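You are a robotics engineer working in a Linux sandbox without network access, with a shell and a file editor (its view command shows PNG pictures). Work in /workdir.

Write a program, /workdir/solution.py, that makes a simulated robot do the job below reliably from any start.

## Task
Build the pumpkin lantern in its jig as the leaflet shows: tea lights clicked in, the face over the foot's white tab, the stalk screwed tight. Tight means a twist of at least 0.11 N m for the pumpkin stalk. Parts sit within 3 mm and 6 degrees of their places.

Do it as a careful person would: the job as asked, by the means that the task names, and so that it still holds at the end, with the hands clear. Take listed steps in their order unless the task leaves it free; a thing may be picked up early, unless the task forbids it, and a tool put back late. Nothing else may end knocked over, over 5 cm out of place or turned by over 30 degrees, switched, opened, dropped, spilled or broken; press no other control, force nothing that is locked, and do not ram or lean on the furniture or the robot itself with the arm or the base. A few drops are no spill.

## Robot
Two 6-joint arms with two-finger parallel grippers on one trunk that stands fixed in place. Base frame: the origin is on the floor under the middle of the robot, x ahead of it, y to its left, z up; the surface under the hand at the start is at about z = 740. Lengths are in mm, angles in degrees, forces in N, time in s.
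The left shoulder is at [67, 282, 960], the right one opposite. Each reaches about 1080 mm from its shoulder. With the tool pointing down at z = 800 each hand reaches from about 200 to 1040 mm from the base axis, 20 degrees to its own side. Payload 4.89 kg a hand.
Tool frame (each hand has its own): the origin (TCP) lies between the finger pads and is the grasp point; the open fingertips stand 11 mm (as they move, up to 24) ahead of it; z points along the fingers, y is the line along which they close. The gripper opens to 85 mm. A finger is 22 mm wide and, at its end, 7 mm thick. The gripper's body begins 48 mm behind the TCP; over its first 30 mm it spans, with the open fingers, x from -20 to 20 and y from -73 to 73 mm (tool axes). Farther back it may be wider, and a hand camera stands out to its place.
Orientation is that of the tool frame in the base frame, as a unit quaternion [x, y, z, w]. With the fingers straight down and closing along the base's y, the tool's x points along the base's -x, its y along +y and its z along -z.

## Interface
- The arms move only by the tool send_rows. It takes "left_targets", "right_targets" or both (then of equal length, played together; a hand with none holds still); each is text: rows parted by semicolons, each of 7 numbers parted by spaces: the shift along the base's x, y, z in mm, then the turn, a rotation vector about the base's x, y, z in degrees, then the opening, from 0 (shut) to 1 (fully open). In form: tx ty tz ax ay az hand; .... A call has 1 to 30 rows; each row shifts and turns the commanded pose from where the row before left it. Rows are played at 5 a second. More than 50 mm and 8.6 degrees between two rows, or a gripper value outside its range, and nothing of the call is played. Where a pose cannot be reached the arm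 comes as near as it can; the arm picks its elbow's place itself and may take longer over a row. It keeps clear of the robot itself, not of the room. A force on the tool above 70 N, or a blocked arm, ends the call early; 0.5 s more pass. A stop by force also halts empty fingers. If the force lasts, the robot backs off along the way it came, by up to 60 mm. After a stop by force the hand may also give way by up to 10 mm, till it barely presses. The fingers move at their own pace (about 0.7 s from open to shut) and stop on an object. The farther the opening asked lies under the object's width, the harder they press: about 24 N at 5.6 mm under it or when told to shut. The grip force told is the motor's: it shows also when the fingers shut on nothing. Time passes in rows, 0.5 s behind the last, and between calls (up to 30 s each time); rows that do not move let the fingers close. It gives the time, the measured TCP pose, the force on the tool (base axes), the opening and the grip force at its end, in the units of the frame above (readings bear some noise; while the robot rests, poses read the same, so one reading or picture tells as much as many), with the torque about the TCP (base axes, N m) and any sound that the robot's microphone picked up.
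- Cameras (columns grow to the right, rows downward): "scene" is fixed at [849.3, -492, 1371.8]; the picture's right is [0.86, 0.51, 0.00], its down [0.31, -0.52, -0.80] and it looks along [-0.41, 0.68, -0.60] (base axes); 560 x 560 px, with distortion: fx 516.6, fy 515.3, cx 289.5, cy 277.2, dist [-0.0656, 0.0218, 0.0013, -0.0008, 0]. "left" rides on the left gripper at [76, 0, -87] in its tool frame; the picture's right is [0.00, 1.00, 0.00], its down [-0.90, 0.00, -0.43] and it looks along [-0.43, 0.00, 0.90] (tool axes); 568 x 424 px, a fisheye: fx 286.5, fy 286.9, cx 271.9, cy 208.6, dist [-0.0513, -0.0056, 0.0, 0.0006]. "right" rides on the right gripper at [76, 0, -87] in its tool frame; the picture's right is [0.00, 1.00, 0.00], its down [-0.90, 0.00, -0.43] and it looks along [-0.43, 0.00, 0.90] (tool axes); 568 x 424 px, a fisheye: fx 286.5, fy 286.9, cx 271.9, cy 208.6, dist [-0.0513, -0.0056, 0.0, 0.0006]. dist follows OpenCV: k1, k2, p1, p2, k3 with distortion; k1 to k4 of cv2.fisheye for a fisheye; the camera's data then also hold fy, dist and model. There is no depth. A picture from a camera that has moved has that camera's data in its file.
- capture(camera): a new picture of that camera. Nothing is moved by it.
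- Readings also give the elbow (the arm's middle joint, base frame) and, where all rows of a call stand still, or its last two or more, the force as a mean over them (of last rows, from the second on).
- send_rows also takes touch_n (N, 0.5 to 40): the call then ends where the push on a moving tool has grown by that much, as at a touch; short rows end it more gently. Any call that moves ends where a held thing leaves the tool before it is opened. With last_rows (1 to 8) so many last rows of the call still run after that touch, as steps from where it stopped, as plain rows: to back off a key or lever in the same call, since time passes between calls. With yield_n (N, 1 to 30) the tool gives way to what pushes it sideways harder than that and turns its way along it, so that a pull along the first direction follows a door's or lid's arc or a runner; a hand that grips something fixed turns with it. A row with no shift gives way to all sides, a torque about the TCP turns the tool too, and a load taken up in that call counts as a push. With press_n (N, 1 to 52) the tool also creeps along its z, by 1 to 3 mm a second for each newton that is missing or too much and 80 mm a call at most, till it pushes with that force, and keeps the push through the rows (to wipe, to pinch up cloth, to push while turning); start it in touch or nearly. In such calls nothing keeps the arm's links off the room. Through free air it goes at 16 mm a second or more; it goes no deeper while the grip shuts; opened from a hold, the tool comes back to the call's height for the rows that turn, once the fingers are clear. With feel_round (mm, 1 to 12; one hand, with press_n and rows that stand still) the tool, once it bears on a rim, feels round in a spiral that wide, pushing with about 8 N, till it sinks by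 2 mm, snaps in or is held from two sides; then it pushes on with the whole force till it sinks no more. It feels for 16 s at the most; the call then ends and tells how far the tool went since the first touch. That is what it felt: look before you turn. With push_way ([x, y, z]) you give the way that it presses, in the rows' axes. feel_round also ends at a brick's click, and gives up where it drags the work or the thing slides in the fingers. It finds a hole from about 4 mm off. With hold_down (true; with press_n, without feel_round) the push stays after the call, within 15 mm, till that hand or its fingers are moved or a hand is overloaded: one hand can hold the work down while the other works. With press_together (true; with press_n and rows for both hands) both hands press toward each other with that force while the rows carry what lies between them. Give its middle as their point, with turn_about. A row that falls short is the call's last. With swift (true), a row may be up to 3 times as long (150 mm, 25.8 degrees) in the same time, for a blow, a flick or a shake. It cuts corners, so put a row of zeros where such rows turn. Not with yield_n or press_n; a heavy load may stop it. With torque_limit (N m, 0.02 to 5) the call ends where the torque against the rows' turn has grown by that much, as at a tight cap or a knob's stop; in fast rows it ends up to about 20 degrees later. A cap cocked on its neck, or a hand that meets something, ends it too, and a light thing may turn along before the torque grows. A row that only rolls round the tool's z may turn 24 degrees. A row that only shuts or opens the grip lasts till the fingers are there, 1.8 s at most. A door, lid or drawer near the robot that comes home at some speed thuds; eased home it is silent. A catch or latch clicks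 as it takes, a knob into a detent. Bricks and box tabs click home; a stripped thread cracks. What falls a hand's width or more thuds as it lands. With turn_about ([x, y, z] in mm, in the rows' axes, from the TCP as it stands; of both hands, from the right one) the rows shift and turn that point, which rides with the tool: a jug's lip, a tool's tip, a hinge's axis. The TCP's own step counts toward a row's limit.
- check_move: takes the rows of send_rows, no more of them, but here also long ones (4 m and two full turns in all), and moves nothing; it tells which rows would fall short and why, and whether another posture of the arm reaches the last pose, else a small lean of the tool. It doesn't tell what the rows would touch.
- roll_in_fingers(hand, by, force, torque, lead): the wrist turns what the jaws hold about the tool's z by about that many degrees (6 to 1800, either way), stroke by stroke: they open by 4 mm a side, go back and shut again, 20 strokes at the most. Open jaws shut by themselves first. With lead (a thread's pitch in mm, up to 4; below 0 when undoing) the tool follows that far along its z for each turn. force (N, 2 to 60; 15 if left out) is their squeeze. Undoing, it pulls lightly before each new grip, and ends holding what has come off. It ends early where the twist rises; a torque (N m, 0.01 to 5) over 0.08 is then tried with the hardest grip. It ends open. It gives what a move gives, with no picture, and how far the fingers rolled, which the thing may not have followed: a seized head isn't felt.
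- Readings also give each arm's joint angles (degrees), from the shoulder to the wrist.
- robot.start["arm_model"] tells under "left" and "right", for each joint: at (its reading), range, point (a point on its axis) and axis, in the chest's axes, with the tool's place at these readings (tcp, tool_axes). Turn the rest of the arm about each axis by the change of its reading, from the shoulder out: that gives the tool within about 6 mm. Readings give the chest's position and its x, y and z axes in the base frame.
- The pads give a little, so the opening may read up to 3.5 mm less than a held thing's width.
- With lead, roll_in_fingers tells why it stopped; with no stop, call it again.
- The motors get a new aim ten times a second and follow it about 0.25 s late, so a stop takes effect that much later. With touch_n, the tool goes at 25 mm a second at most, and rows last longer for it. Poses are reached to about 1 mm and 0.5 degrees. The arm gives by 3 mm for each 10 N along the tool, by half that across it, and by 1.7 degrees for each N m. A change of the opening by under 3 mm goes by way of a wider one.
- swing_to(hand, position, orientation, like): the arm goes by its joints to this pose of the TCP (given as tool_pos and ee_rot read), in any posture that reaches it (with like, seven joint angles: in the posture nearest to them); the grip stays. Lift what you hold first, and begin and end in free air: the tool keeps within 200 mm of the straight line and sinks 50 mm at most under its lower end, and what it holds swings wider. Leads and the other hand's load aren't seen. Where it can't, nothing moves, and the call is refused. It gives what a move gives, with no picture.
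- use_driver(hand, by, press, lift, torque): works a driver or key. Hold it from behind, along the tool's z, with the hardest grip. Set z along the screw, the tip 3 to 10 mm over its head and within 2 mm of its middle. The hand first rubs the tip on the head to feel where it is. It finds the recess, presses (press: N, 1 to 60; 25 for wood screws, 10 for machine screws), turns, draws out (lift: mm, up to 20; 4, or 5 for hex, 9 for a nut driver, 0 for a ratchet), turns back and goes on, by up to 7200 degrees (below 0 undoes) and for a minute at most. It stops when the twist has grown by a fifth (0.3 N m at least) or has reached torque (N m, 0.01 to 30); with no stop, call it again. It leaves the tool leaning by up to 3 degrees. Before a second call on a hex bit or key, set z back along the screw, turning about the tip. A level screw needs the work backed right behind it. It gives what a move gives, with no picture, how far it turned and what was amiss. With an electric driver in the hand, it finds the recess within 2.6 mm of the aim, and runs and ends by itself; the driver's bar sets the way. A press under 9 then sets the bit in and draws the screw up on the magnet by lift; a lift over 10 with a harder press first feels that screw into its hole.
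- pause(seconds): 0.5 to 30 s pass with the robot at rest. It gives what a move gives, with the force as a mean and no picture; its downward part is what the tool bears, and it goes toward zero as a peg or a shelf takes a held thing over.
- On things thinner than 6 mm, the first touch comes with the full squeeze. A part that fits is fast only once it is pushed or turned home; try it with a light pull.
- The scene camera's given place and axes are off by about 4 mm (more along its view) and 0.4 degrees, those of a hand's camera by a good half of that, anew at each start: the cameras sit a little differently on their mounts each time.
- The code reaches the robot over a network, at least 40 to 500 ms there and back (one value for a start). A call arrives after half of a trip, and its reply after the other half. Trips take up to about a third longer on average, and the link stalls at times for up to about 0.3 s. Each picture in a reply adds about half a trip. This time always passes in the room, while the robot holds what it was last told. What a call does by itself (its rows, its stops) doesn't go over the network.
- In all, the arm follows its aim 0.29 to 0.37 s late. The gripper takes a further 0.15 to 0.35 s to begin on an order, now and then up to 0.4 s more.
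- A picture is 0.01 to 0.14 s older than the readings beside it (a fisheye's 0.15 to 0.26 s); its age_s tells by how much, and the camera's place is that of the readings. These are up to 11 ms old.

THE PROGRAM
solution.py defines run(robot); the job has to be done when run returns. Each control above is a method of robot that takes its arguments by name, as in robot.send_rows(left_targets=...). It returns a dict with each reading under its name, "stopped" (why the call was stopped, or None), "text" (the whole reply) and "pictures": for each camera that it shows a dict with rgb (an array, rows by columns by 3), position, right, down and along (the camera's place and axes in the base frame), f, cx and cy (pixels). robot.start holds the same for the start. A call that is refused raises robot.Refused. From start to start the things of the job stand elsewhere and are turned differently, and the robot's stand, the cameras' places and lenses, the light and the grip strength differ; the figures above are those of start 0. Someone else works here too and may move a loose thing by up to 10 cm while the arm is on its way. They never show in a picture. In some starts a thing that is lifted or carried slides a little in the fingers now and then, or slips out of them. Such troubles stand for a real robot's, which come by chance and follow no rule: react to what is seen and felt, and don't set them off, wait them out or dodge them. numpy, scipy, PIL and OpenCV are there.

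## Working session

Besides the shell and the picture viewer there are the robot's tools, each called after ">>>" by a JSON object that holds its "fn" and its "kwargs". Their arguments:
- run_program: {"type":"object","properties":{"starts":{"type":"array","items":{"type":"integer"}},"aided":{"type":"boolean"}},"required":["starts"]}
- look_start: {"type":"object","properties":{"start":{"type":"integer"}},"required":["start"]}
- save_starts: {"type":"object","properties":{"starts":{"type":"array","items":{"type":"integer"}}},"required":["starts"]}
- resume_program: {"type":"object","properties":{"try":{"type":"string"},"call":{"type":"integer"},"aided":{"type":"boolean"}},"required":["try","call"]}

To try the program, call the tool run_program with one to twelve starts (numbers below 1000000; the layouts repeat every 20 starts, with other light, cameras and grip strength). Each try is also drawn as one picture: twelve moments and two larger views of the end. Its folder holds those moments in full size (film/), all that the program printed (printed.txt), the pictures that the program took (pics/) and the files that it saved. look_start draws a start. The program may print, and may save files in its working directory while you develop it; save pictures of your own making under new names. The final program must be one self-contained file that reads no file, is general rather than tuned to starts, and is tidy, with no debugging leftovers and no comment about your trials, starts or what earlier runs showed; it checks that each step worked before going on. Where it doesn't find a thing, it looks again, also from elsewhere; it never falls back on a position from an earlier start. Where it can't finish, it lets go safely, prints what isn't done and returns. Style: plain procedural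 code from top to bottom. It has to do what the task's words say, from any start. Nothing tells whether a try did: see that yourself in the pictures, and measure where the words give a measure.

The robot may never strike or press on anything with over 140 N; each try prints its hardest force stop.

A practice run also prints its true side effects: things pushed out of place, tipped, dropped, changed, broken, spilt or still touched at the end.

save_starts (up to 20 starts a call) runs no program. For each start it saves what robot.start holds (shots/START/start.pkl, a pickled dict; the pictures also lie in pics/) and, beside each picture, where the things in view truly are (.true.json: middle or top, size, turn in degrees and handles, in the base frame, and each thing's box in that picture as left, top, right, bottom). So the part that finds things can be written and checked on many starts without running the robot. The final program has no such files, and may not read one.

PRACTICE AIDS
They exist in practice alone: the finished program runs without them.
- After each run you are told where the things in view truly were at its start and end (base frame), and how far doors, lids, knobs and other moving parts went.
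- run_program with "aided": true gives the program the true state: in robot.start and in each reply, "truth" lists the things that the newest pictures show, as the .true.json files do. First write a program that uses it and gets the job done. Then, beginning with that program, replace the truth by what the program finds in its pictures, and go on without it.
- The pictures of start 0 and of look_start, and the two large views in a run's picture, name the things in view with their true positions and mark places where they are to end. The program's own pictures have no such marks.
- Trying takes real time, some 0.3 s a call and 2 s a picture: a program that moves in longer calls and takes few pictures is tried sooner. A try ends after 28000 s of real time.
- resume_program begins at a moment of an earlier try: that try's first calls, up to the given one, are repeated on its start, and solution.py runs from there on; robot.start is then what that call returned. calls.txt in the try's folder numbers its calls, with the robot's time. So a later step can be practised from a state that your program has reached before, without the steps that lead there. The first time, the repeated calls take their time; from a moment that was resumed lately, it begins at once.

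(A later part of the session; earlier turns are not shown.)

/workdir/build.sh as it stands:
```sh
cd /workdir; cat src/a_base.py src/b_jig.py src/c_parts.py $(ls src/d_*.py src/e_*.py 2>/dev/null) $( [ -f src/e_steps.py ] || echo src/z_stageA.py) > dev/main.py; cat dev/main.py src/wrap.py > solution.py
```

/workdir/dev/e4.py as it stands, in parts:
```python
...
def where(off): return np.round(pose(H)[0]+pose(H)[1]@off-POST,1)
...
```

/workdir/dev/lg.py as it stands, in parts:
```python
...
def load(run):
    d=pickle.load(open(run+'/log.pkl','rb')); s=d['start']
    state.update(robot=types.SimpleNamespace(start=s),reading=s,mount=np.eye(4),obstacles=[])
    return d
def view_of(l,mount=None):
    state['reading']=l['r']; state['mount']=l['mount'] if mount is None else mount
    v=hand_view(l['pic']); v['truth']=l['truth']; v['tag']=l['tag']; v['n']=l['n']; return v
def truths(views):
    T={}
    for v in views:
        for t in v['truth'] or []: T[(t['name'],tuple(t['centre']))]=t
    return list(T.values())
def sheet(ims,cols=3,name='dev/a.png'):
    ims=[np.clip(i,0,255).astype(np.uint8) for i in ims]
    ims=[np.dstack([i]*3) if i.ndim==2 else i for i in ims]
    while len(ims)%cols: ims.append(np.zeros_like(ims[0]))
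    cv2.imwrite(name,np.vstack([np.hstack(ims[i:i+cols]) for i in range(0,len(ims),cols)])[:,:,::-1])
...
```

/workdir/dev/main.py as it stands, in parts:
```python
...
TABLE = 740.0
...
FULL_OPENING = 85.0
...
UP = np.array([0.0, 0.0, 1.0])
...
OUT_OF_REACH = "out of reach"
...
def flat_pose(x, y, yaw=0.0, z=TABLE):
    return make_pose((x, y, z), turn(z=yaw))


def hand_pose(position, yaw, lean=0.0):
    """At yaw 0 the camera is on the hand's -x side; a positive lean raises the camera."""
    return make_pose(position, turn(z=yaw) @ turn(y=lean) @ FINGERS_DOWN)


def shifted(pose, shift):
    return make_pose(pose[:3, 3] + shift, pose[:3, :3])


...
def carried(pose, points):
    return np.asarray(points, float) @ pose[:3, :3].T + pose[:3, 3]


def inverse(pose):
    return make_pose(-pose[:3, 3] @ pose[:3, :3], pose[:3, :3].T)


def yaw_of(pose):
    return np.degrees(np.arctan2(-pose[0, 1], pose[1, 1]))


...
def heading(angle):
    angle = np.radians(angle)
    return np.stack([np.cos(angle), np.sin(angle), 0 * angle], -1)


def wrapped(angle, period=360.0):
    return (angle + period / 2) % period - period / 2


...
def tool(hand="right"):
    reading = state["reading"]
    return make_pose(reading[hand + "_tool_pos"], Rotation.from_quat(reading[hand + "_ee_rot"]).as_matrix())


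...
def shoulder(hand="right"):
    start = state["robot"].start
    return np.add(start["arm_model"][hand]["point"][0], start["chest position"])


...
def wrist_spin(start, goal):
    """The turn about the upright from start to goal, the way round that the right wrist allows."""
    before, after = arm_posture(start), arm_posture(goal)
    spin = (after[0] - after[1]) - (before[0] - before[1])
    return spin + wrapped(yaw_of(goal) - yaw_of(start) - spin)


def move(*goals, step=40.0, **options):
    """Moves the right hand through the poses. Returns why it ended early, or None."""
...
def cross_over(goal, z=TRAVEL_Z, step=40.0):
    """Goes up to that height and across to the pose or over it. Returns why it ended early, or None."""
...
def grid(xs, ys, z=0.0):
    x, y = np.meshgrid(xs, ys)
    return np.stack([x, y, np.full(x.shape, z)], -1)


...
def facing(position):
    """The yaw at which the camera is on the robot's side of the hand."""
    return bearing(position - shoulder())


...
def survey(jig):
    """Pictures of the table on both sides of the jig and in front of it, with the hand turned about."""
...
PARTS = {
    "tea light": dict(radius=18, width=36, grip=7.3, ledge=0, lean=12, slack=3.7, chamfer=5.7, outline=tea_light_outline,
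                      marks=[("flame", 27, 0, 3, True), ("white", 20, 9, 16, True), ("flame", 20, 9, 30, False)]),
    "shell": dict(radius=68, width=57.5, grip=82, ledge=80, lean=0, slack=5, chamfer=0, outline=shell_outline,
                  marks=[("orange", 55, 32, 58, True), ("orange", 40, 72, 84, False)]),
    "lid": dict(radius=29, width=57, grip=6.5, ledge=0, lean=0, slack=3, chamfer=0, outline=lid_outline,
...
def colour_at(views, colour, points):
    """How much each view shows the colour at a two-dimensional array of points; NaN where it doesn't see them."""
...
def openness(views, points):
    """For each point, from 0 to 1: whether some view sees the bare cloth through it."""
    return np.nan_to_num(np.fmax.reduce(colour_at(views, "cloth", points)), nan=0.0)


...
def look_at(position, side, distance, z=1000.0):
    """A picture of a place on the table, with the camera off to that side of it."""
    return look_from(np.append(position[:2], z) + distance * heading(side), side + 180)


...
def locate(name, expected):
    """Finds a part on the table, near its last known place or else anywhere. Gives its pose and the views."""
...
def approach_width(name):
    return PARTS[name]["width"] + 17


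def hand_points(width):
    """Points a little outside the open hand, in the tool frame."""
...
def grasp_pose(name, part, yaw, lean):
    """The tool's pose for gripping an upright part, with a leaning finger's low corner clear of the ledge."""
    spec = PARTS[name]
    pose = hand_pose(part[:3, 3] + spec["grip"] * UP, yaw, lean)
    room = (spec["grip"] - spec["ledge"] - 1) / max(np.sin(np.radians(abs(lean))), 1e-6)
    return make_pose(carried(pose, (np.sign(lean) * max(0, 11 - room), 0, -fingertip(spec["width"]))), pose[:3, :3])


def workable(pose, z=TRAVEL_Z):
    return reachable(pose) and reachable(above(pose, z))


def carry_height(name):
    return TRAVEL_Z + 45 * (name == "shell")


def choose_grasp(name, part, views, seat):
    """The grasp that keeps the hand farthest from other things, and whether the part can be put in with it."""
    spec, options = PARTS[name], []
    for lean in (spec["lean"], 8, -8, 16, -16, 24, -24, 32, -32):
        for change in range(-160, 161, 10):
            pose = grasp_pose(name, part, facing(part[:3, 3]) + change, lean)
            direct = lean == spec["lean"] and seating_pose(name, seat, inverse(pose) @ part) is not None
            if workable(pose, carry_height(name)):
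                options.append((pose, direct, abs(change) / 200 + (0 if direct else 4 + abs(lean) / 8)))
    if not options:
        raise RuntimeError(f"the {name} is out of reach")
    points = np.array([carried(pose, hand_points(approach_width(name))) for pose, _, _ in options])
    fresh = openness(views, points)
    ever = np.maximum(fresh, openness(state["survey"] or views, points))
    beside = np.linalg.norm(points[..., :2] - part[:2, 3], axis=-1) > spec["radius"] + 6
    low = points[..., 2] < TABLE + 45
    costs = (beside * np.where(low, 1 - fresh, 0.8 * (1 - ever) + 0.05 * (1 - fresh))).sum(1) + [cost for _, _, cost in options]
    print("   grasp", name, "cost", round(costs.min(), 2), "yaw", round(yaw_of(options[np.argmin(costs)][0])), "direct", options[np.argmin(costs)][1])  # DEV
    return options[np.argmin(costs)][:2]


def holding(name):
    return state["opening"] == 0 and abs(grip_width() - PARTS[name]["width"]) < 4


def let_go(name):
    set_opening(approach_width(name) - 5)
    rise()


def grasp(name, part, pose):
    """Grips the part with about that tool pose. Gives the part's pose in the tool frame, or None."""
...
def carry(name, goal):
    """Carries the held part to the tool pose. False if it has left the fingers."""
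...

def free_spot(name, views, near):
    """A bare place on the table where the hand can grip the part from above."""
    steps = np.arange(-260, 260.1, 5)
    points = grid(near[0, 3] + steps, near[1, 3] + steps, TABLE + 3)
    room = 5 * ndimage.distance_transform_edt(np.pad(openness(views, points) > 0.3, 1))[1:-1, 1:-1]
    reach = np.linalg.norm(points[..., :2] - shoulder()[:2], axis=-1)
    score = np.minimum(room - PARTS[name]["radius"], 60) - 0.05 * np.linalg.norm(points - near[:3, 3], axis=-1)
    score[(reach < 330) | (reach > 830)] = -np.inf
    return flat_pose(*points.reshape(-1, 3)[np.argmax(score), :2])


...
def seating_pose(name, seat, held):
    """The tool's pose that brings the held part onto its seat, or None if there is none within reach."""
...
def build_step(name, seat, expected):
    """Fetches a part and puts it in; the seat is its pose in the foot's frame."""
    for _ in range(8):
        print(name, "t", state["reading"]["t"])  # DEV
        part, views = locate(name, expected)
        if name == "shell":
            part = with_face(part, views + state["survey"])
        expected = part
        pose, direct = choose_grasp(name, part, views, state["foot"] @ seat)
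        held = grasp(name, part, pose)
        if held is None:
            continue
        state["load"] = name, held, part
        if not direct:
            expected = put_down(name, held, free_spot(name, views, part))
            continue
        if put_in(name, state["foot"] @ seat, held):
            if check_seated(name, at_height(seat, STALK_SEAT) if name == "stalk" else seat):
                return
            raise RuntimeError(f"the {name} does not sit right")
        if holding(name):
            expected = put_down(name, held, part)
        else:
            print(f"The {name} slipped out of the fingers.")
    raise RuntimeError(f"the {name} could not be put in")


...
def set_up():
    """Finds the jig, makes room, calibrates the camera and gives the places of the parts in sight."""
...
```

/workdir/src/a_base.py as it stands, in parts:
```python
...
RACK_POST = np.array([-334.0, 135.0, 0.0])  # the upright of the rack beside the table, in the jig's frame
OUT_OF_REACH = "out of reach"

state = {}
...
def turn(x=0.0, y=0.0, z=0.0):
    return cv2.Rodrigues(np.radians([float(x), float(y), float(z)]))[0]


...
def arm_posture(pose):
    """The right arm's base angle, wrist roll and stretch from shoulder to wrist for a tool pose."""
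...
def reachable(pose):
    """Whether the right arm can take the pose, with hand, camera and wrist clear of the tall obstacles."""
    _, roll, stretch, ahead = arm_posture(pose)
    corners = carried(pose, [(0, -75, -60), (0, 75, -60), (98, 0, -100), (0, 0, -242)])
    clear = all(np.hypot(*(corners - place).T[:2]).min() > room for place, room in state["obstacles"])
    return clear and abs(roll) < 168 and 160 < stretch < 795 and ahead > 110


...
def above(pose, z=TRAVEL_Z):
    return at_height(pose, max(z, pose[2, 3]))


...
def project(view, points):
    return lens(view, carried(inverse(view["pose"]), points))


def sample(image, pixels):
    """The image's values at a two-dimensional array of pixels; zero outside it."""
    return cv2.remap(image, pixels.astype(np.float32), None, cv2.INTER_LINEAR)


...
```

```bash
cd /workdir && cat > dev/t29.py <<'EOF'
from lg import *
out,s=pickle.load(open('runs/030_start0/reach.pkl','rb'))
state.update(robot=types.SimpleNamespace(start=s),reading=s,obstacles=[])
import collections
print(collections.Counter((int(l),r['text']=='every row is in reach') for p,l,n,r in out))
for p,l,n,r in out:
    if r['text']!='every row is in reach':
        b,roll,st,ah=arm_posture(p); z=p[:3,2]@turn(z=b)
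        print(l,np.round(p[:3,3]),'base %d roll %d st %d ah %d'%(b,roll,st,ah),np.round(z,2),reachable(above(p)),n,r['text'].replace('\n',' | ')[:150].replace('out of reach','oor'))
EOF
OMP_NUM_THREADS=1 python3 dev/t29.py | cut -c1-230 | sort -n | head -70
```

```text
-44 [ 165. -267.  945.] base -22 roll -167 st 259 ah 126 [-0.67  0.2  -0.72] True 12 right hand would fall short: row 11, 12 (row 11: the arm would meet the robot's body; short by 78.0 mm and 0.0 degrees; no clear posture reaches 
-44 [ 171. -235.  765.] base 56 roll 141 st 245 ah 243 [-0.46 -0.52 -0.72] True 8 right hand would fall short: row 8 (row 8: the arm would meet the robot's body; short by 52.0 mm and 0.0 degrees; no clear posture reaches the last 
-44 [ 216. -192.  765.] base 62 roll 102 st 203 ah 203 [-0.11 -0.69 -0.72] True 7 right hand would fall short: row 7 (row 7: the arm would meet the robot's body; short by 37.0 mm and 0.0 degrees; no clear posture reaches the last 
-44 [ 278. -178.  765.] base 52 roll 68 st 187 ah 181 [ 0.19 -0.67 -0.72] True 6 right hand would fall short: row 6 (row 6: the arm would meet the robot's body; short by 37.0 mm and 0.0 degrees; no clear posture reaches the last p
-44 [ 400. -572.  765.] base -31 roll 23 st 171 ah 148 [ 0.6  -0.36 -0.72] True 9 right hand would fall short: row 9 (row 9: the arm would meet the robot's body; short by 20.0 mm and 0.0 degrees; no clear posture reaches the last 
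-32 [ 237. -198.  765.] base 49 roll 107 st 220 ah 218 [-0.14 -0.51 -0.85] True 7 right hand would fall short: row 7 (row 7: the arm would meet the robot's body; short by 14.0 mm and 0.0 degrees; no clear posture reaches the last 
0 [ 963. -415.  765.] base -8 roll -108 st 794 ah 793 [ 0.  0. -1.] False 9 right hand would fall short: row 8 (row 8: joint 3 at its end (1 is at the shoulder); short by 7.0 mm and 0.0 degrees; another posture of the arm reac
Counter({(62, True): 187, (-44, True): 146, (32, True): 73, (12, True): 69, (0, True): 69, (-16, True): 60, (-32, True): 51, (62, False): 37, (-44, False): 5, (-32, False): 1, (32, False): 1, (0, False): 1})
32 [667.  29. 765.] base 27 roll -5 st 790 ah 788 [-0.53 -0.06 -0.85] False 6 right hand would fall short: row 5 (row 5: joint 3 at its end (1 is at the shoulder); short by 6.0 mm and 0.0 degrees; another posture of the arm reac
62 [ 161. -285.  765.] base 61 roll -27 st 247 ah 247 [-0.59 -0.66 -0.47] True 11 right hand would fall short: row 11 (row 11: the arm would meet the robot's body; short by 52.0 mm and 0.0 degrees; no clear posture reaches the las
62 [ 164. -201.  765.] base 17 roll 5 st 327 ah 327 [-0.86  0.18 -0.47] True 7 right hand would fall short: row 7 (row 7: the arm would meet the robot's body; short by 52.0 mm and 0.0 degrees; no clear posture reaches the last po
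62 [ 171. -228.  765.] base 59 roll -20 st 332 ah 332 [-0.69 -0.55 -0.47] True 10 right hand would fall short: row 10 (row 10: the arm would meet the robot's body; short by 54.0 mm and 0.0 degrees; no clear posture reaches the las
62 [ 176. -240.  765.] base 55 roll -19 st 329 ah 329 [-0.71 -0.53 -0.47] True 10 right hand would fall short: row 10 (row 10: the arm would meet the robot's body; short by 54.0 mm and 0.0 degrees; no clear posture reaches the las
62 [ 180. -301.  765.] base 4 roll -3 st 293 ah 293 [-0.88 -0.1  -0.47] True 7 right hand would fall short: row 7 (row 7: the arm would meet the robot's body; short by 47.0 mm and 0.0 degrees; no clear posture reaches the last po
62 [ 202. -271.  765.] base 23 roll -6 st 348 ah 347 [-0.85 -0.22 -0.47] True 8 right hand would fall short: row 8 (row 8: the arm would meet the robot's body; short by 43.0 mm and 0.0 degrees; no clear posture reaches the last po
62 [ 206. -235.  765.] base 28 roll -5 st 378 ah 378 [-0.87 -0.16 -0.47] True 8 right hand would fall short: row 8 (row 8: the arm would meet the robot's body; short by 34.0 mm and 0.0 degrees; no clear posture reaches the last po
62 [ 208. -153.  765.] base 47 roll -8 st 452 ah 452 [-0.84 -0.26 -0.47] True 9 right hand would fall short: row 9 (row 9: the arm would meet the robot's body; short by 52.0 mm and 0.0 degrees; no clear posture reaches the last po
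62 [ 208. -476.  765.] base -99 roll 2 st 197 ah 197 [-0.88  0.09 -0.47] True 11 right hand would fall short: row 10, 11 (row 10: the arm would meet the robot's body; short by 69.0 mm and 0.0 degrees; no clear posture reaches the 
62 [ 209. -260.  765.] base 31 roll -9 st 361 ah 361 [-0.83 -0.31 -0.47] True 8 right hand would fall short: row 8 (row 8: the arm would meet the robot's body; short by 41.0 mm and 0.0 degrees; no clear posture reaches the last po
62 [ 215. -458.  945.] base -102 roll 3 st 251 ah 168 [-0.88  0.11 -0.47] True 11 right hand would fall short: row 10, 11 (row 10: the arm would meet the robot's body; short by 99.0 mm and 0.0 degrees; no clear posture reaches the
62 [ 234. -418.  765.] base -58 roll 1 st 256 ah 256 [-0.88  0.06 -0.47] True 8 right hand would fall short: row 7 (row 7: the arm would meet the robot's body; short by 8.0 mm and 0.0 degrees; another posture of the arm reaches th
62 [ 240. -381.  945.] base -46 roll 2 st 320 ah 260 [-0.88  0.1  -0.47] True 8 right hand would fall short: row 7, 8 (row 7: the arm would meet the robot's body; short by 8.0 mm and 0.0 degrees; no clear posture reaches the last 
62 [ 240. -412.  765.] base -64 roll 4 st 233 ah 233 [-0.87  0.13 -0.47] True 9 right hand would fall short: row 8, 9 (row 8: the arm would meet the robot's body; short by 39.0 mm and 0.0 degrees; another posture of the arm reache
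62 [ 240. -477.  945.] base -89 roll 5 st 287 ah 219 [-0.86  0.19 -0.47] True 10 right hand would fall short: row 9, 10 (row 9: the arm would meet the robot's body; short by 51.0 mm and 0.0 degrees; no clear posture reaches the la
62 [ 245. -216.  765.] base -31 roll 21 st 161 ah 161 [-0.68  0.56 -0.47] True 9 right hand would fall short: row 8, 9 (row 8: the arm would meet the robot's body; short by 39.0 mm and 0.0 degrees; another posture of the arm reach
62 [ 254. -266.  765.] base -36 roll 14 st 197 ah 197 [-0.77  0.44 -0.47] True 9 right hand would fall short: row 8, 9 (row 8: the arm would meet the robot's body; short by 35.0 mm and 0.0 degrees; another posture of the arm reach
62 [ 257. -166.  765.] base 64 roll -52 st 302 ah 301 [-0.29 -0.83 -0.47] True 12 right hand would fall short: row 12 (row 12: the arm would meet the robot's body; short by 34.0 mm and 0.0 degrees; no clear posture reaches the las
62 [ 274. -101.  765.] base 62 roll -144 st 248 ah 195 [ 0.48 -0.74 -0.47] True 15 right hand would fall short: row 15 (row 15: the arm would meet the robot's body; short by 65.0 mm and 0.0 degrees; no clear posture reaches the la
62 [ 322. -195.  765.] base 37 roll -163 st 199 ah 111 [ 0.74 -0.48 -0.47] False 15 right hand would fall short: row 14, 15 (row 14: the arm would meet the robot's body; short by 34.0 mm and 0.0 degrees; another posture of the arm
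62 [ 325. -277.  945.] base 43 roll -94 st 203 ah 182 [ 0.04 -0.88 -0.47] True 12 right hand would fall short: row 10, 11, 12 (row 10: the arm would meet the robot's body; short by 3.0 mm and 3.0 degrees; no clear posture reaches 
62 [ 329. -269.  765.] base 39 roll -137 st 196 ah 129 [ 0.41 -0.78 -0.47] False 14 right hand would fall short: row 13, 14 (row 13: the arm would meet the robot's body; short by 21.0 mm and 0.0 degrees; no clear posture reaches t
62 [ 337. -236.  765.] base 43 roll -137 st 212 ah 154 [ 0.4  -0.79 -0.47] False 14 right hand would fall short: row 14 (row 14: the arm would meet the robot's body; short by 84.0 mm and 0.0 degrees; no clear posture reaches the l
62 [ 358. -250.  945.] base 43 roll -97 st 237 ah 220 [ 0.05 -0.88 -0.47] True 12 right hand would fall short: row 10, 11, 12 (row 10: the arm would meet the robot's body; short by 4.0 mm and 4.0 degrees; no clear posture reaches 
62 [ 365. -442.  765.] base 6 roll -136 st 194 ah 129 [ 0.39 -0.79 -0.47] False 12 right hand would fall short: row 11, 12 (row 11: the arm would meet the robot's body; short by 20.0 mm and 0.0 degrees; no clear posture reaches th
62 [ 384. -308.  765.] base 19 roll -159 st 203 ah 121 [ 0.68 -0.56 -0.47] False 14 right hand would fall short: row 13, 14 (row 13: the arm would meet the robot's body; short by 25.0 mm and 0.0 degrees; another posture of the arm
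62 [ 388. -280.  765.] base 35 roll -101 st 249 ah 229 [ 0.08 -0.88 -0.47] True 12 right hand would fall short: row 10, 11, 12 (row 10: the arm would meet the robot's body; short by 3.0 mm and 5.0 degrees; no clear posture reaches
62 [ 422. -485.  765.] base 0 roll -126 st 246 ah 207 [ 0.29 -0.84 -0.47] True 11 right hand would fall short: row 8, 9, 10, 11 (row 8: the arm would meet the robot's body; short by 20.0 mm and 9.0 degrees; another posture of the 
62 [ 429. -300.  765.] base 22 roll -149 st 245 ah 188 [ 0.55 -0.69 -0.47] True 13 right hand would fall short: row 13 (row 13: the arm would meet the robot's body; short by 59.0 mm and 0.0 degrees; no clear posture reaches the la
62 [ 430. -133.  765.] base 47 roll -98 st 360 ah 347 [ 0.06 -0.88 -0.47] True 13 right hand would fall short: row 10, 11, 12, 13 (row 10: the arm would meet the robot's body; short by 6.0 mm and 5.0 degrees; no clear posture reac
62 [ 434. -542.  765.] base -7 roll -125 st 269 ah 234 [ 0.28 -0.84 -0.47] True 10 right hand would fall short: row 8, 9, 10 (row 8: the arm would meet the robot's body; short by 25.0 mm and 9.0 degrees; another posture of the arm
62 [ 484. -602.  945.] base -14 roll -117 st 318 ah 313 [ 0.21 -0.86 -0.47] True 10 right hand would fall short: row 7, 8, 9, 10 (row 7: the arm would meet the robot's body; short by 25.0 mm and 7.0 degrees; no clear posture reach
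62 [ 672. -401.  765.] base 9 roll -89 st 514 ah 508 [-0.   -0.88 -0.47] True 10 right hand would fall short: row 9, 10 (row 9: the arm would meet the robot's body; short by 108.0 mm and 1.0 degrees; no clear posture reaches the l
62 [ 672. -517.  945.] base -1 roll -103 st 498 ah 492 [ 0.1  -0.88 -0.47] True 10 right hand would fall short: row 8, 9, 10 (row 8: the arm would meet the robot's body; short by 13.0 mm and 5.0 degrees; no clear posture reaches t
62 [ 889. -473.  765.] base 1 roll -123 st 690 ah 677 [ 0.26 -0.84 -0.47] True 11 right hand would fall short: row 8, 9, 10, 11 (row 8: the arm would meet the robot's body; short by 19.0 mm and 9.0 degrees; no clear posture reache
62 [347. -80. 765.] base 0 roll 112 st 187 ah 148 [ 0.17  0.87 -0.47] True 10 right hand would fall short: row 10 (row 10: the arm would meet the robot's body; short by 154.0 mm and 0.0 degrees; no clear posture reaches the last
62 [490. 298. 945.] base 64 roll -113 st 699 ah 696 [ 0.18 -0.86 -0.47] True 14 right hand would fall short: row 11, 12, 13, 14 (row 11: the arm would meet the robot's body; short by 5.0 mm and 3.0 degrees; no clear posture reache
```

```bash
cd /workdir
python3 - <<'EOF'
s=open('src/d_handle.py').read()
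a=s.index('def choose_grasp('); b=s.index('def holding(')
s=s[:a]+'''def clearest(name, part, views, options):
    """Of grasps, each with a cost of its own, the workable one that keeps the hand farthest from other things."""
    options = [(pose, cost) for pose, cost in options if workable(pose, carry_height(name))]
    if not options:
        raise RuntimeError(f"the {name} is out of reach")
    points = np.array([carried(pose, hand_points(approach_width(name))) for pose, _ in options])
    fresh = openness(views, points)
    ever = np.maximum(fresh, openness(state["survey"] or views, points))
    beside = np.linalg.norm(points[..., :2] - part[:2, 3], axis=-1) > PARTS[name]["radius"] + 6
    low = points[..., 2] < TABLE + 45
    costs = (beside * np.where(low, 1 - fresh, 0.8 * (1 - ever) + 0.05 * (1 - fresh))).sum(1) + [cost for _, cost in options]
    print("   grasp", name, "cost", round(costs.min(), 2), "yaw", round(yaw_of(options[np.argmin(costs)][0])), "direct", options[np.argmin(costs)][1] < 1)  # DEV
    return options[np.argmin(costs)]


def choose_grasp(name, part, views, seat):
    """The best grasp, and whether the part can be put in with it or must be stood nearer first."""
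    options, regrasp_cost = [], 4
    for lean in (PARTS[name]["lean"], 8, -8, 16, -16, 24, -24, 32, -32):
        for change in range(-160, 161, 10):
            pose = grasp_pose(name, part, facing(part[:3, 3]) + change, lean)
            direct = lean == PARTS[name]["lean"] and seating_pose(name, seat, inverse(pose) @ part) is not None
            options.append((pose, abs(change) / 200 + (0 if direct else regrasp_cost + abs(lean) / 8)))
    pose, cost = clearest(name, part, views, options)
    return pose, cost < regrasp_cost


'''+s[b:]
a=s.index('def free_spot('); 
s=s[:a]+'''def free_spots(views, near, length=0):
    """Poses on the table, the best first, with bare cloth round them and for that length along their x."""
    steps = np.arange(-400, 400.1, 5)
    points = grid(near[0, 3] + steps, near[1, 3] + steps, TABLE + 3)
    room = 5 * ndimage.distance_transform_edt(np.pad(openness(views, points) > 0.3, 1))[1:-1, 1:-1]
    reach = np.linalg.norm(points[..., :2] - shoulder()[:2], axis=-1)
    yaws = np.arange(0, 360 if length else 1, 15)
    least = [np.min([ndimage.shift(room, -along / 5 * heading(yaw)[1::-1], order=0) for along in np.linspace(0, length, 5)], 0)
             for yaw in yaws]
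    scores = np.minimum(least, 85) - 0.05 * np.linalg.norm(points - near[:3, 3], axis=-1)
    scores[:, (reach < 330) | (reach > 830)] = -np.inf
    order = np.unravel_index(np.argsort(-scores[:, ::2, ::2], axis=None)[:5000], scores[:, ::2, ::2].shape)
    return [flat_pose(*points[2 * row, 2 * column, :2], yaws[index]) for index, row, column in zip(*order)]


def set_down(name, goal):
    """Lowers the held part onto the table, at about that tool pose, and lets go."""
    if carry(name, shifted(goal, 45 * UP)):
        move(shifted(goal, 8 * UP), step=4, touch_n=3) or move(shifted(goal, -12 * UP), step=1, touch_n=3)
    if not holding(name):
        print(f"The {name} slipped out of the fingers.")
    elif tool()[2, 3] > goal[2, 3] + 20:
        raise RuntimeError(f"the {name} could not be set down")
    let_go(name)


def put_down(name, held, spot):
    """Stands the held part on the table at the spot. Gives where it is then expected."""
    goals = [spot @ flat_pose(0, 0, yaw, 0) @ inverse(held) for yaw in range(0, 360, 10)]
    goals = [goal for goal in goals if workable(goal, carry_height(name))] or goals
    set_down(name, min(goals, key=lambda pose: abs(wrist_spin(tool(), pose))))
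    return spot


def tip_over(name, views, near):
    """Sets the held part down with the hand leaning far back, so that it comes to stand. Gives about where."""
    for spot in free_spots(views, near, length=240):
        goal = hand_pose(spot[:3, 3] + PARTS[name]["release"] * UP, yaw_of(spot), TIPPING_LEAN)
        base, _, stretch, _ = arm_posture(goal)
        if -100 < wrapped(yaw_of(spot) - base) < 20 and stretch > 280 and workable(goal):
            if carry(name, hand_pose(above(goal)[:3, 3], yaw_of(spot))):
                set_down(name, goal)
            return spot
    raise RuntimeError(f"there is no room to turn the {name} over")


'''
open('src/d_handle.py','w').write(s)
s=open('src/e_steps.py').read()
s=s.replace('free_spot(name, views, part))','free_spots(views, part)[0])')
open('src/e_steps.py','w').write(s)
EOF
sh build.sh; cat dev/main.py > solution.py && cat >> solution.py <<'EOF'

TIPPING_LEAN = 62
def run(robot):
    state.update(robot=robot, reading=robot.start, opening=FULL_OPENING, mount=np.eye(4), heard="", load=None)
    state.update(aim=tool()[:3, 3], obstacles=[(tool("left")[:3, 3], 200)])
    places = set_up()
    for name, lean, grip, release in (("tea light", -28, 8, 26), ("lid", -44, 6, 32), ("collar", -44, 3.5, 30)):
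        PARTS[name].update(grip=grip, release=release)
        part, views = locate(name, places[name][0])
        pose, cost = clearest(name, part, views, [(grasp_pose(name, part, yaw, lean), 0) for yaw in range(0, 360, 10)])
        held = grasp(name, part, pose)
        if held is None:
            print("no grasp", name); continue
        spot = tip_over(name, views + state["survey"], part)
        print(name, "spot", spot[:2, 3].round(), round(yaw_of(spot)), state["heard"])
        state["survey"] = survey(state["foot"])
        for side in (40, -40):
            look_at(spot[:3, 3], facing(spot[:3, 3]) + 180 + side, 75)
EOF
cat src/wrap.py >> solution.py
```

```text
(no output)
```

>>> {"fn": "run_program", "kwargs": {"starts": [0,3,8,14], "aided": true}}

```text
start 0: the program ran to its end; ended at 309 s after 146 calls; force stops 0; side effects: tea light is still touched; lantern leaves is still touched; picture: runs/031_start0/film.png
truly, at the start (base frame, mm): pumpkin shell middle [463.0, 272.0, 786.0], turned -10.0 degrees; pumpkin lid middle [428.0, 84.0, 748.0], turned 122.0 degrees; leaf collar middle [584.0, -50.0, 744.0], turned 114.0 degrees; tea light middle [662.0, -89.0, 759.0], turned -173.0 degrees; tea light middle [716.0, -33.0, 759.0], turned 58.0 degrees; pumpkin stalk middle [485.0, 3.0, 756.0], turned -135.0 degrees; ball of twine middle [522.0, 418.0, 776.0], turned -46.0 degrees; ghost middle [813.0, -233.0, 778.0], turned -45.0 degrees; lantern foot middle [588.0, 143.0, 811.0], turned -45.0 degrees; house side middle [866.0, -180.0, 779.0], turned -45.0 degrees; leaflet middle [792.0, 275.0, 873.0], turned -49.0 degrees; door gable middle [919.0, -127.0, 811.0], turned -45.0 degrees; slotted block middle [866.0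, -180.0, 748.0], turned -45.0 degrees
truly, at the end (base frame, mm): pumpkin shell middle [463.0, 272.0, 786.0], turned -10.0 degrees; pumpkin lid middle [691.0, 8.0, 747.0], turned -100.0 degrees; leaf collar middle [595.0, -162.0, 796.0], turned 75.0 degrees; tea light middle [610.0, -162.0, 758.0], turned 125.0 degrees; tea light middle [716.0, -33.0, 759.0], turned 58.0 degrees; pumpkin stalk middle [485.0, 3.0, 756.0], turned -135.0 degrees; ghost middle [813.0, -233.0, 778.0], turned -45.0 degrees; house side middle [866.0, -180.0, 779.0], turned -45.0 degrees; slotted block middle [866.0, -180.0, 748.0], turned -45.0 degrees; lantern foot middle [588.0, 143.0, 811.0], turned -45.0 degrees; door gable middle [919.0, -127.0, 811.0], turned -45.0 degrees; house roof middle [916.0, -407.0, 789.0], turned -45.0 degrees
tea light spot [ 612. -148.] 30  | lid spot [688.  14.] -90  | RuntimeError('the collar could not be set down')
wall 395 cpu 17 sim 309 calls 146 pics 37

start 3: the program ran to its end; ended at 265 s after 135 calls; force stops 0; side effects: none; picture: runs/031_start3/film.png
truly, at the start (base frame, mm): pumpkin shell middle [520.0, 265.0, 786.0], turned -55.0 degrees; pumpkin lid middle [291.0, 23.0, 748.0], turned -103.0 degrees; leaf collar middle [497.0, -71.0, 744.0], turned -97.0 degrees; tea light middle [355.0, 141.0, 759.0], turned -40.0 degrees; tea light middle [503.0, -217.0, 759.0], turned -22.0 degrees; pumpkin stalk middle [425.0, -46.0, 756.0], turned -89.0 degrees; door gable middle [560.0, -340.0, 811.0], turned -90.0 degrees; ball of twine middle [649.0, 318.0, 776.0], turned -97.0 degrees; house side middle [485.0, -340.0, 779.0], turned -90.0 degrees; lantern foot middle [517.0, 85.0, 811.0], turned -90.0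 degrees; slotted block middle [485.0, -340.0, 748.0], turned -90.0 degrees; ghost middle [410.0, -340.0, 778.0], turned -90.0 degrees; leaflet middle [844.0, 36.0, 873.0], turned -98.0 degrees
truly, at the end (base frame, mm): pumpkin shell middle [520.0, 265.0, 786.0], turned -55.0 degrees; pumpkin lid middle [291.0, 23.0, 748.0], turned -103.0 degrees; leaf collar middle [501.0, -175.0, 744.0], turned -82.0 degrees; tea light middle [355.0, 141.0, 759.0], turned -40.0 degrees; tea light middle [445.0, -167.0, 758.0], turned 75.0 degrees; pumpkin stalk middle [426.0, -46.0, 756.0], turned -90.0 degrees; door gable middle [560.0, -340.0, 811.0], turned -90.0 degrees; house side middle [485.0, -340.0, 779.0], turned -90.0 degrees; ghost middle [410.0, -340.0, 778.0], turned -90.0 degrees; slotted block middle [485.0, -340.0, 748.0], turned -90.0 degrees; lantern foot middle [517.0, 85.0, 811.0], turned -90.0 degrees; leaflet middle [844.0, 36.0, 873.0], turned -98.0 degrees; garden base middle [530.0, -535.0, 748.0], turned -90.0 degrees; house roof middle [360.0, -535.0, 789.0], turned -90.0 degrees
tea light spot [ 454. -167.] -15  | no grasp lid | collar spot [ 537. -188.] -15 
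wall 344 cpu 15 sim 265 calls 135 pics 36

start 8: the program ran to its end; ended at 300 s after 149 calls; force stops 0; side effects: tea light is still touched; lantern leaves is still touched; picture: runs/031_start8/film.png
truly, at the start (base frame, mm): pumpkin shell middle [424.0, -120.0, 786.0], turned -88.0 degrees; pumpkin lid middle [272.0, -155.0, 748.0], turned 67.0 degrees; leaf collar middle [295.0, -286.0, 744.0], turned 77.0 degrees; tea light middle [324.0, -378.0, 759.0], turned 107.0 degrees; tea light middle [470.0, -538.0, 759.0], turned 83.0 degrees; pumpkin stalk middle [547.0, -477.0, 756.0], turned 131.0 degrees; ball of twine middle [626.0, -54.0, 776.0], turned -86.0 degrees; door gable middle [510.0, -690.0, 811.0], turned -90.0 degrees; house side middle [435.0, -690.0, 779.0], turned -90.0 degrees; ghost middle [360.0, -690.0, 778.0], turned -90.0 degrees; slotted block middle [435.0, -690.0, 748.0], turned -90.0 degrees; lantern foot middle [467.0, -265.0, 811.0], turned -90.0 degrees; leaflet middle [729.0, -352.0, 873.0], turned -85.0 degrees; garden base middle [480.0, -885.0, 748.0], turned -90.0 degrees; house roof middle [310.0, -885.0, 789.0], turned -90.0 degrees
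truly, at the end (base frame, mm): pumpkin shell middle [424.0, -120.0, 786.0], turned -88.0 degrees; pumpkin lid middle [405.0, -380.0, 747.0], turned -150.0 degrees; leaf collar middle [350.0, -512.0, 798.0], turned 27.0 degrees; tea light middle [378.0, -513.0, 758.0], turned 73.0 degrees; tea light middle [470.0, -538.0, 759.0], turned 83.0 degrees; pumpkin stalk middle [547.0, -477.0, 756.0], turned 131.0 degrees; ghost middle [360.0, -690.0, 778.0], turned -90.0 degrees; house side middle [435.0, -690.0, 779.0], turned -90.0 degrees; slotted block middle [435.0, -690.0, 748.0], turned -90.0 degrees; door gable middle [510.0, -690.0, 811.0], turned -90.0 degrees; lantern foot middle [467.0, -265.0, 811.0], turned -90.0 degrees; house roof middle [310.0, -885.0, 789.0], turned -90.0 degrees; leaflet middle [729.0, -352.0, 873.0], turned -85.0 degrees
tea light spot [ 385. -519.] -15  | lid spot [ 392. -375.] -15  | RuntimeError('the collar could not be set down')
wall 385 cpu 16 sim 300 calls 149 pics 37

start 14: the program ran to its end; ended at 293 s after 146 calls; force stops 0; side effects: tea light is still touched; lantern leaves is still touched; picture: runs/031_start14/film.png
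truly, at the start (base frame, mm): pumpkin shell middle [480.0, 164.0, 786.0], turned -177.0 degrees; pumpkin lid middle [364.0, 57.0, 748.0], turned -68.0 degrees; leaf collar middle [700.0, -73.0, 744.0], turned -125.0 degrees; tea light middle [595.0, -114.0, 759.0], turned -152.0 degrees; tea light middle [394.0, -27.0, 759.0], turned 18.0 degrees; pumpkin stalk middle [857.0, -117.0, 756.0], turned -73.0 degrees; ball of twine middle [582.0, 317.0, 776.0], turned -44.0 degrees; lantern foot middle [624.0, 37.0, 811.0], turned -45.0 degrees; ball of twine middle [343.0, 598.0, 1067.0], turned -85.0 degrees; ghost middle [849.0, -339.0, 778.0], turned -45.0 degrees; house side middle [902.0, -286.0, 779.0], turned -45.0 degrees; door gable middle [955.0, -233.0, 811.0], turned -45.0 degrees; slotted block middle [902.0, -286.0, 748.0], turned -45.0 degrees
truly, at the end (base frame, mm): pumpkin shell middle [480.0, 164.0, 786.0], turned -177.0 degrees; pumpkin lid middle [463.0, -15.0, 747.0], turned 44.0 degrees; leaf collar middle [536.0, -83.0, 796.0], turned 29.0 degrees; tea light middle [537.0, -99.0, 758.0], turned 45.0 degrees; tea light middle [394.0, -27.0, 759.0], turned 18.0 degrees; pumpkin stalk middle [857.0, -117.0, 756.0], turned -73.0 degrees; lantern foot middle [624.0, 37.0, 811.0], turned -45.0 degrees; ghost middle [849.0, -339.0, 778.0], turned -45.0 degrees; house side middle [902.0, -286.0, 779.0], turned -45.0 degrees; slotted block middle [902.0, -286.0, 748.0], turned -45.0 degrees; leaflet middle [862.0, 180.0, 873.0], turned -55.0 degrees; ball of twine middle [582.0, 317.0, 776.0], turned -44.0 degrees; door gable middle [955.0, -233.0, 811.0], turned -45.0 degrees
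tea light spot [ 545. -104.] -45  | lid spot [453. -13.] -45  | RuntimeError('the collar could not be set down')
wall 388 cpu 17 sim 293 calls 146 pics 37
```

```bash
cd /workdir && cat > dev/t30.py <<'EOF'
from lg import *
ims=[]
for run in ('runs/031_start0','runs/031_start8','runs/031_start14'):
    d=load(run); L=d['log']; idx=[i for i,l in enumerate(L) if 'survey' in l['tag']]
    V=[view_of(L[i]) for i in idx[-7:]]
    T=truths(V); f=[t for t in T if t['name']=='lantern foot'][0]['centre']
    steps=np.arange(-400,400.1,2); P=grid(f[0]+steps,f[1]+steps,TABLE+3)
    lay=colour_at(V,'cloth',P); seen=np.isfinite(lay).sum(0)
    mean=np.nansum(lay,0)/np.maximum(seen,1)
    ims+=[sample(V[0]['rgb'],project(V[0],P)),255*openness(V,P),255*mean,255.0*(mean>0.6)]
    print([(t['name'],t['centre'],t['tilt'],t['size']) for t in T if t['tilt']])
sheet(ims,4)
EOF
OMP_NUM_THREADS=1 python3 dev/t30.py; cat runs/031_start3/out.txt | grep -v cand
```

```text
[('pumpkin lid', [691.0, 8.0, 747.0], 180, [58.0, 58.0, 15.0]), ('tea light', [610.0, -162.0, 758.0], 90, [36.0, 36.0, 38.0])]
[('pumpkin lid', [405.0, -380.0, 747.0], 180, [58.0, 58.0, 15.0]), ('tea light', [378.0, -513.0, 758.0], 90, [36.0, 36.0, 38.0])]
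[('pumpkin lid', [463.0, -15.0, 747.0], 180, [58.0, 58.0, 15.0]), ('tea light', [537.0, -99.0, 758.0], 90, [36.0, 36.0, 38.0])]
mount [-1.04, 1.26, -1.33, 0.13, 0.03, -0.04, 530.38, 85.67, -89.96, 0.33, -0.12, 0.04] 0.96
   grasp tea light cost 0.0 yaw -150 direct True
   hover [ 504.44 -215.7 ] 0.6
   gripped [-1.07  0.04  0.57] 0.59 w 36.0 [3.060e+00 3.000e-02 3.103e+01]
tea light spot [ 454. -167.] -15 
   grasp lid cost 1.0 yaw 150 direct True
   hover [291.05  23.36] 0.87
no grasp lid
   grasp collar cost 0.0 yaw 20 direct True
   hover [497.75 -68.19] 0.49
   gripped [-0.5   0.03  0.48] 0.48 w 22.4 [ 1.261e+01 -2.000e-02  2.703e+01]
collar spot [ 537. -188.] -15 
```

View /workdir/dev/a.png

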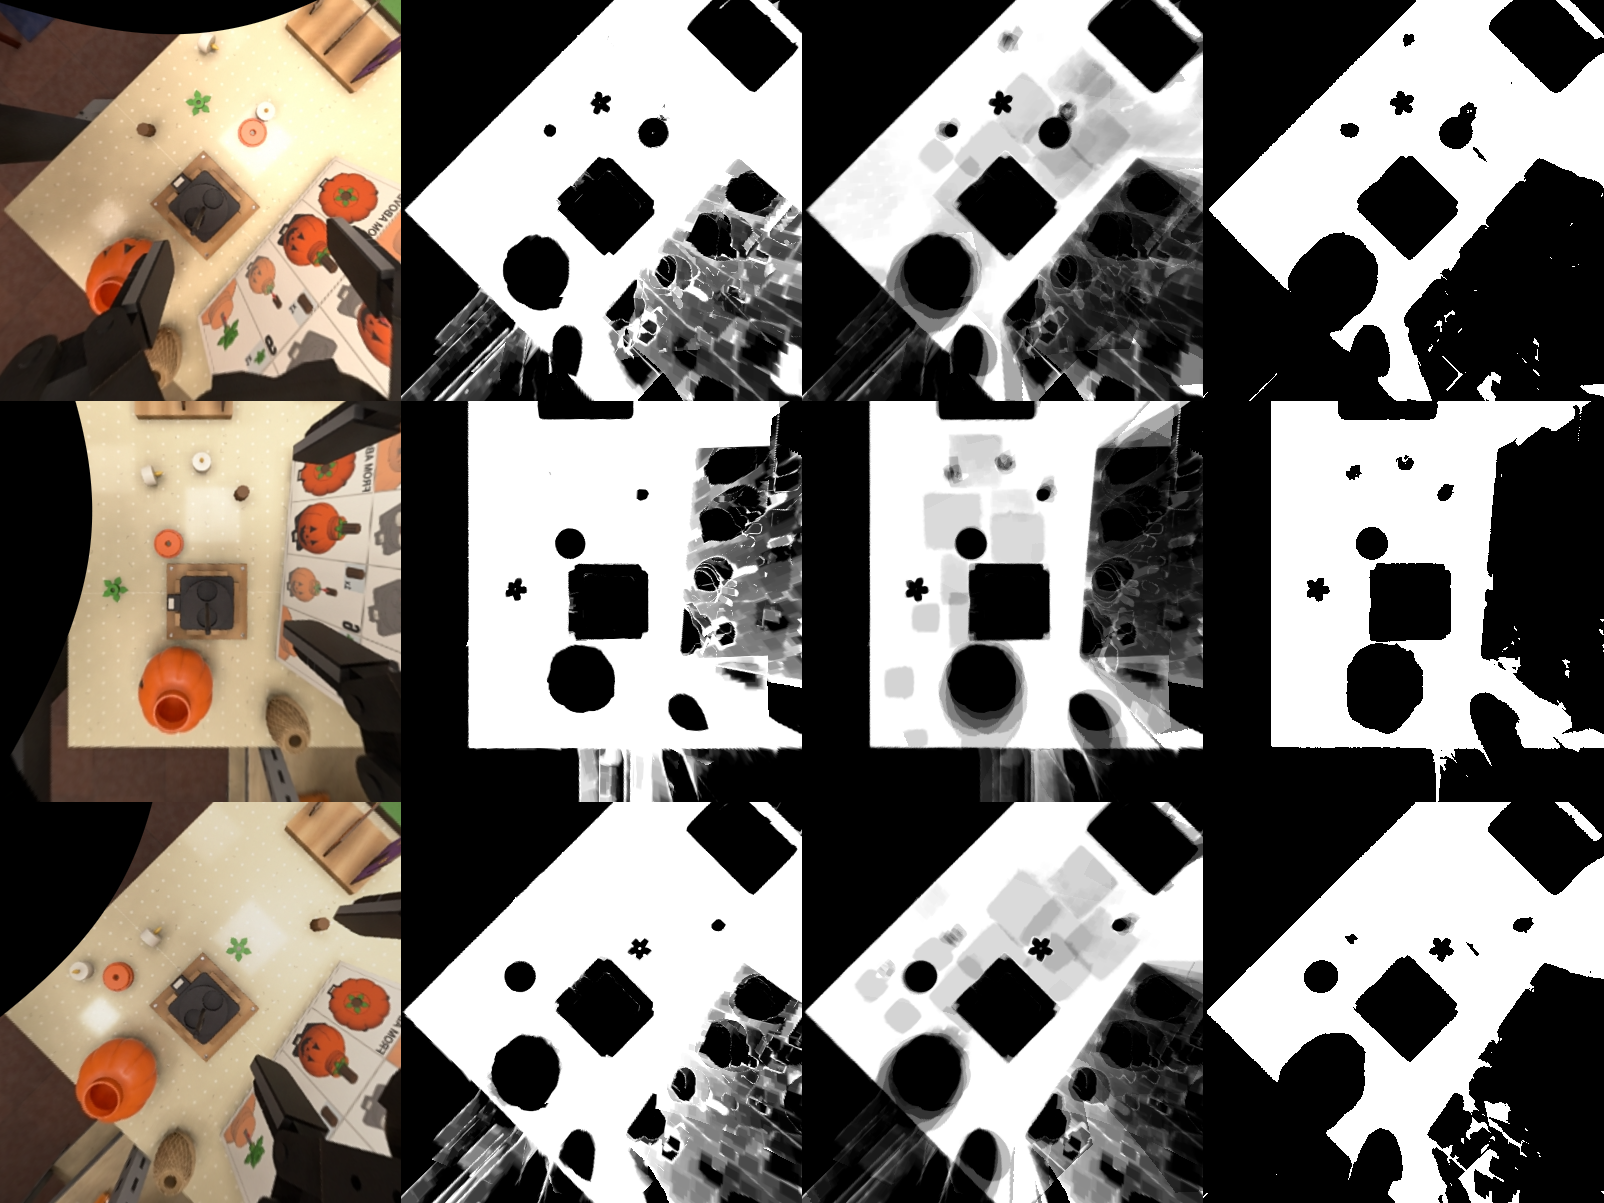

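```bash
cd /workdir && cat > dev/t31.py <<'EOF'
from lg import *
ims=[]
def patch(v,c,w=45,size=200):
    u=project(v,np.array([c],float))[0]; dist=np.linalg.norm(v['pose'][:3,3]-c); k=size/2/(w*286/dist)
    return cv2.warpAffine(v['rgb'],np.array([[k,0,size/2-k*u[0]],[0,k,size/2-k*u[1]]]),(size,size),flags=cv2.INTER_CUBIC)
for run,name in (('runs/031_start0','tea light'),('runs/031_start8','tea light'),('runs/031_start14','tea light'),('runs/031_start3','tea light'),('runs/031_start8','pumpkin lid'),('runs/031_start14','pumpkin lid')):
    d=load(run); L=d['log']; idx=[i for i,l in enumerate(L) if 'survey' in l['tag']]
    k=7 if name=='tea light' else 14
    V=[view_of(L[i]) for i in idx[k:k+6]+[idx[k+6]+1,idx[k+6]+2]]
    t=[t for t in truths(V) if t['name']==name and t['tilt']][0]
    ims+=[patch(v,t['centre']) for v in V]
sheet(ims,8)
EOF
OMP_NUM_THREADS=1 python3 dev/t31.py; grep -n -B3 -A1 -E 'stopped|out of reach' runs/031_start3/moves.txt | cut -c1-260 | sed -n 1,30p
```

```text
61-42 send_rows {'right_targets': (11, '0.206 0.067 -3.713 0.014 0.021 -0.032 0.000'), 'touch_n': 3} 
62-    t 105.1 [455.6, -165.4, 773.4] F [0.1, 0.0, -1.1] T [0.0, 0.0, -0.02] w 36.0 40.8 q7 10.2  
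63-43 send_rows {'right_targets': (21, '-0.059 -0.044 -0.981 -0.004 -0.004 0.003 0.000'), 'touch_n': 3} 
64:    t 107.0 [455.3, -166.0, 770.0] F [0.4, 0.5, 1.3] T [0.0, -0.01, 0.02] w 36.0 40.7 q7 10.1 stopped in row 6 (right hand): the force on the tool changed by as much as was asked; the commanded pose now lies on the row's line, as far along as the tool got {
65-44 send_rows {'right_targets': (2, '0.000 0.000 0.000 0.000 0.000 0.000 0.565')} 
--
119-83 send_rows {'right_targets': (2, '0.313 0.094 -13.308 0.075 -0.284 0.058 0.871')} 
120-    t 174.1 [300.6, 17.7, 798.3] F [0.2, -0.3, 0.1] T [0.0, -0.01, 0.03] w 74.6 0.0 q7 -131.8  
121-84 send_rows {'right_targets': (10, '-0.006 0.014 -3.964 0.009 -0.027 -0.063 0.871'), 'touch_n': 4} 
122:    t 176.7 [301.4, 17.3, 770.1] F [-0.5, 0.0, 0.2] T [-0.02, -0.04, 0.02] w 74.6 0.1 q7 -131.3 stopped in row 10 (right hand): the force on the tool changed by as much as was asked; the commanded pose now lies on the row's line, as far along as the tool g
123-85 send_rows {'right_targets': (6, '0.000 0.000 34.980 0.000 0.000 0.000 0.871')} 
--
155-105 send_rows {'right_targets': (11, '0.084 -0.076 -3.700 0.004 0.007 0.000 0.000'), 'touch_n': 3} 
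156-    t 218.7 [536.9, -190.1, 778.3] F [-0.6, -0.8, 0.0] T [-0.04, 0.0, 0.05] w 22.4 40.6 q7 8.9  
157-106 send_rows {'right_targets': (22, '0.012 0.054 -0.962 0.002 0.003 0.000 0.000'), 'touch_n': 3} 
158:    t 222.6 [537.5, -187.3, 764.6] F [-0.6, -0.1, 1.0] T [0.0, 0.02, -0.02] w 22.4 41.6 q7 9.0 stopped in row 17 (right hand): the force on the tool changed by as much as was asked; the commanded pose now lies on the row's line, as far along as the tool go
159-107 send_rows {'right_targets': (2, '0.000 0.000 0.000 0.000 0.000 0.000 0.400')} 
```

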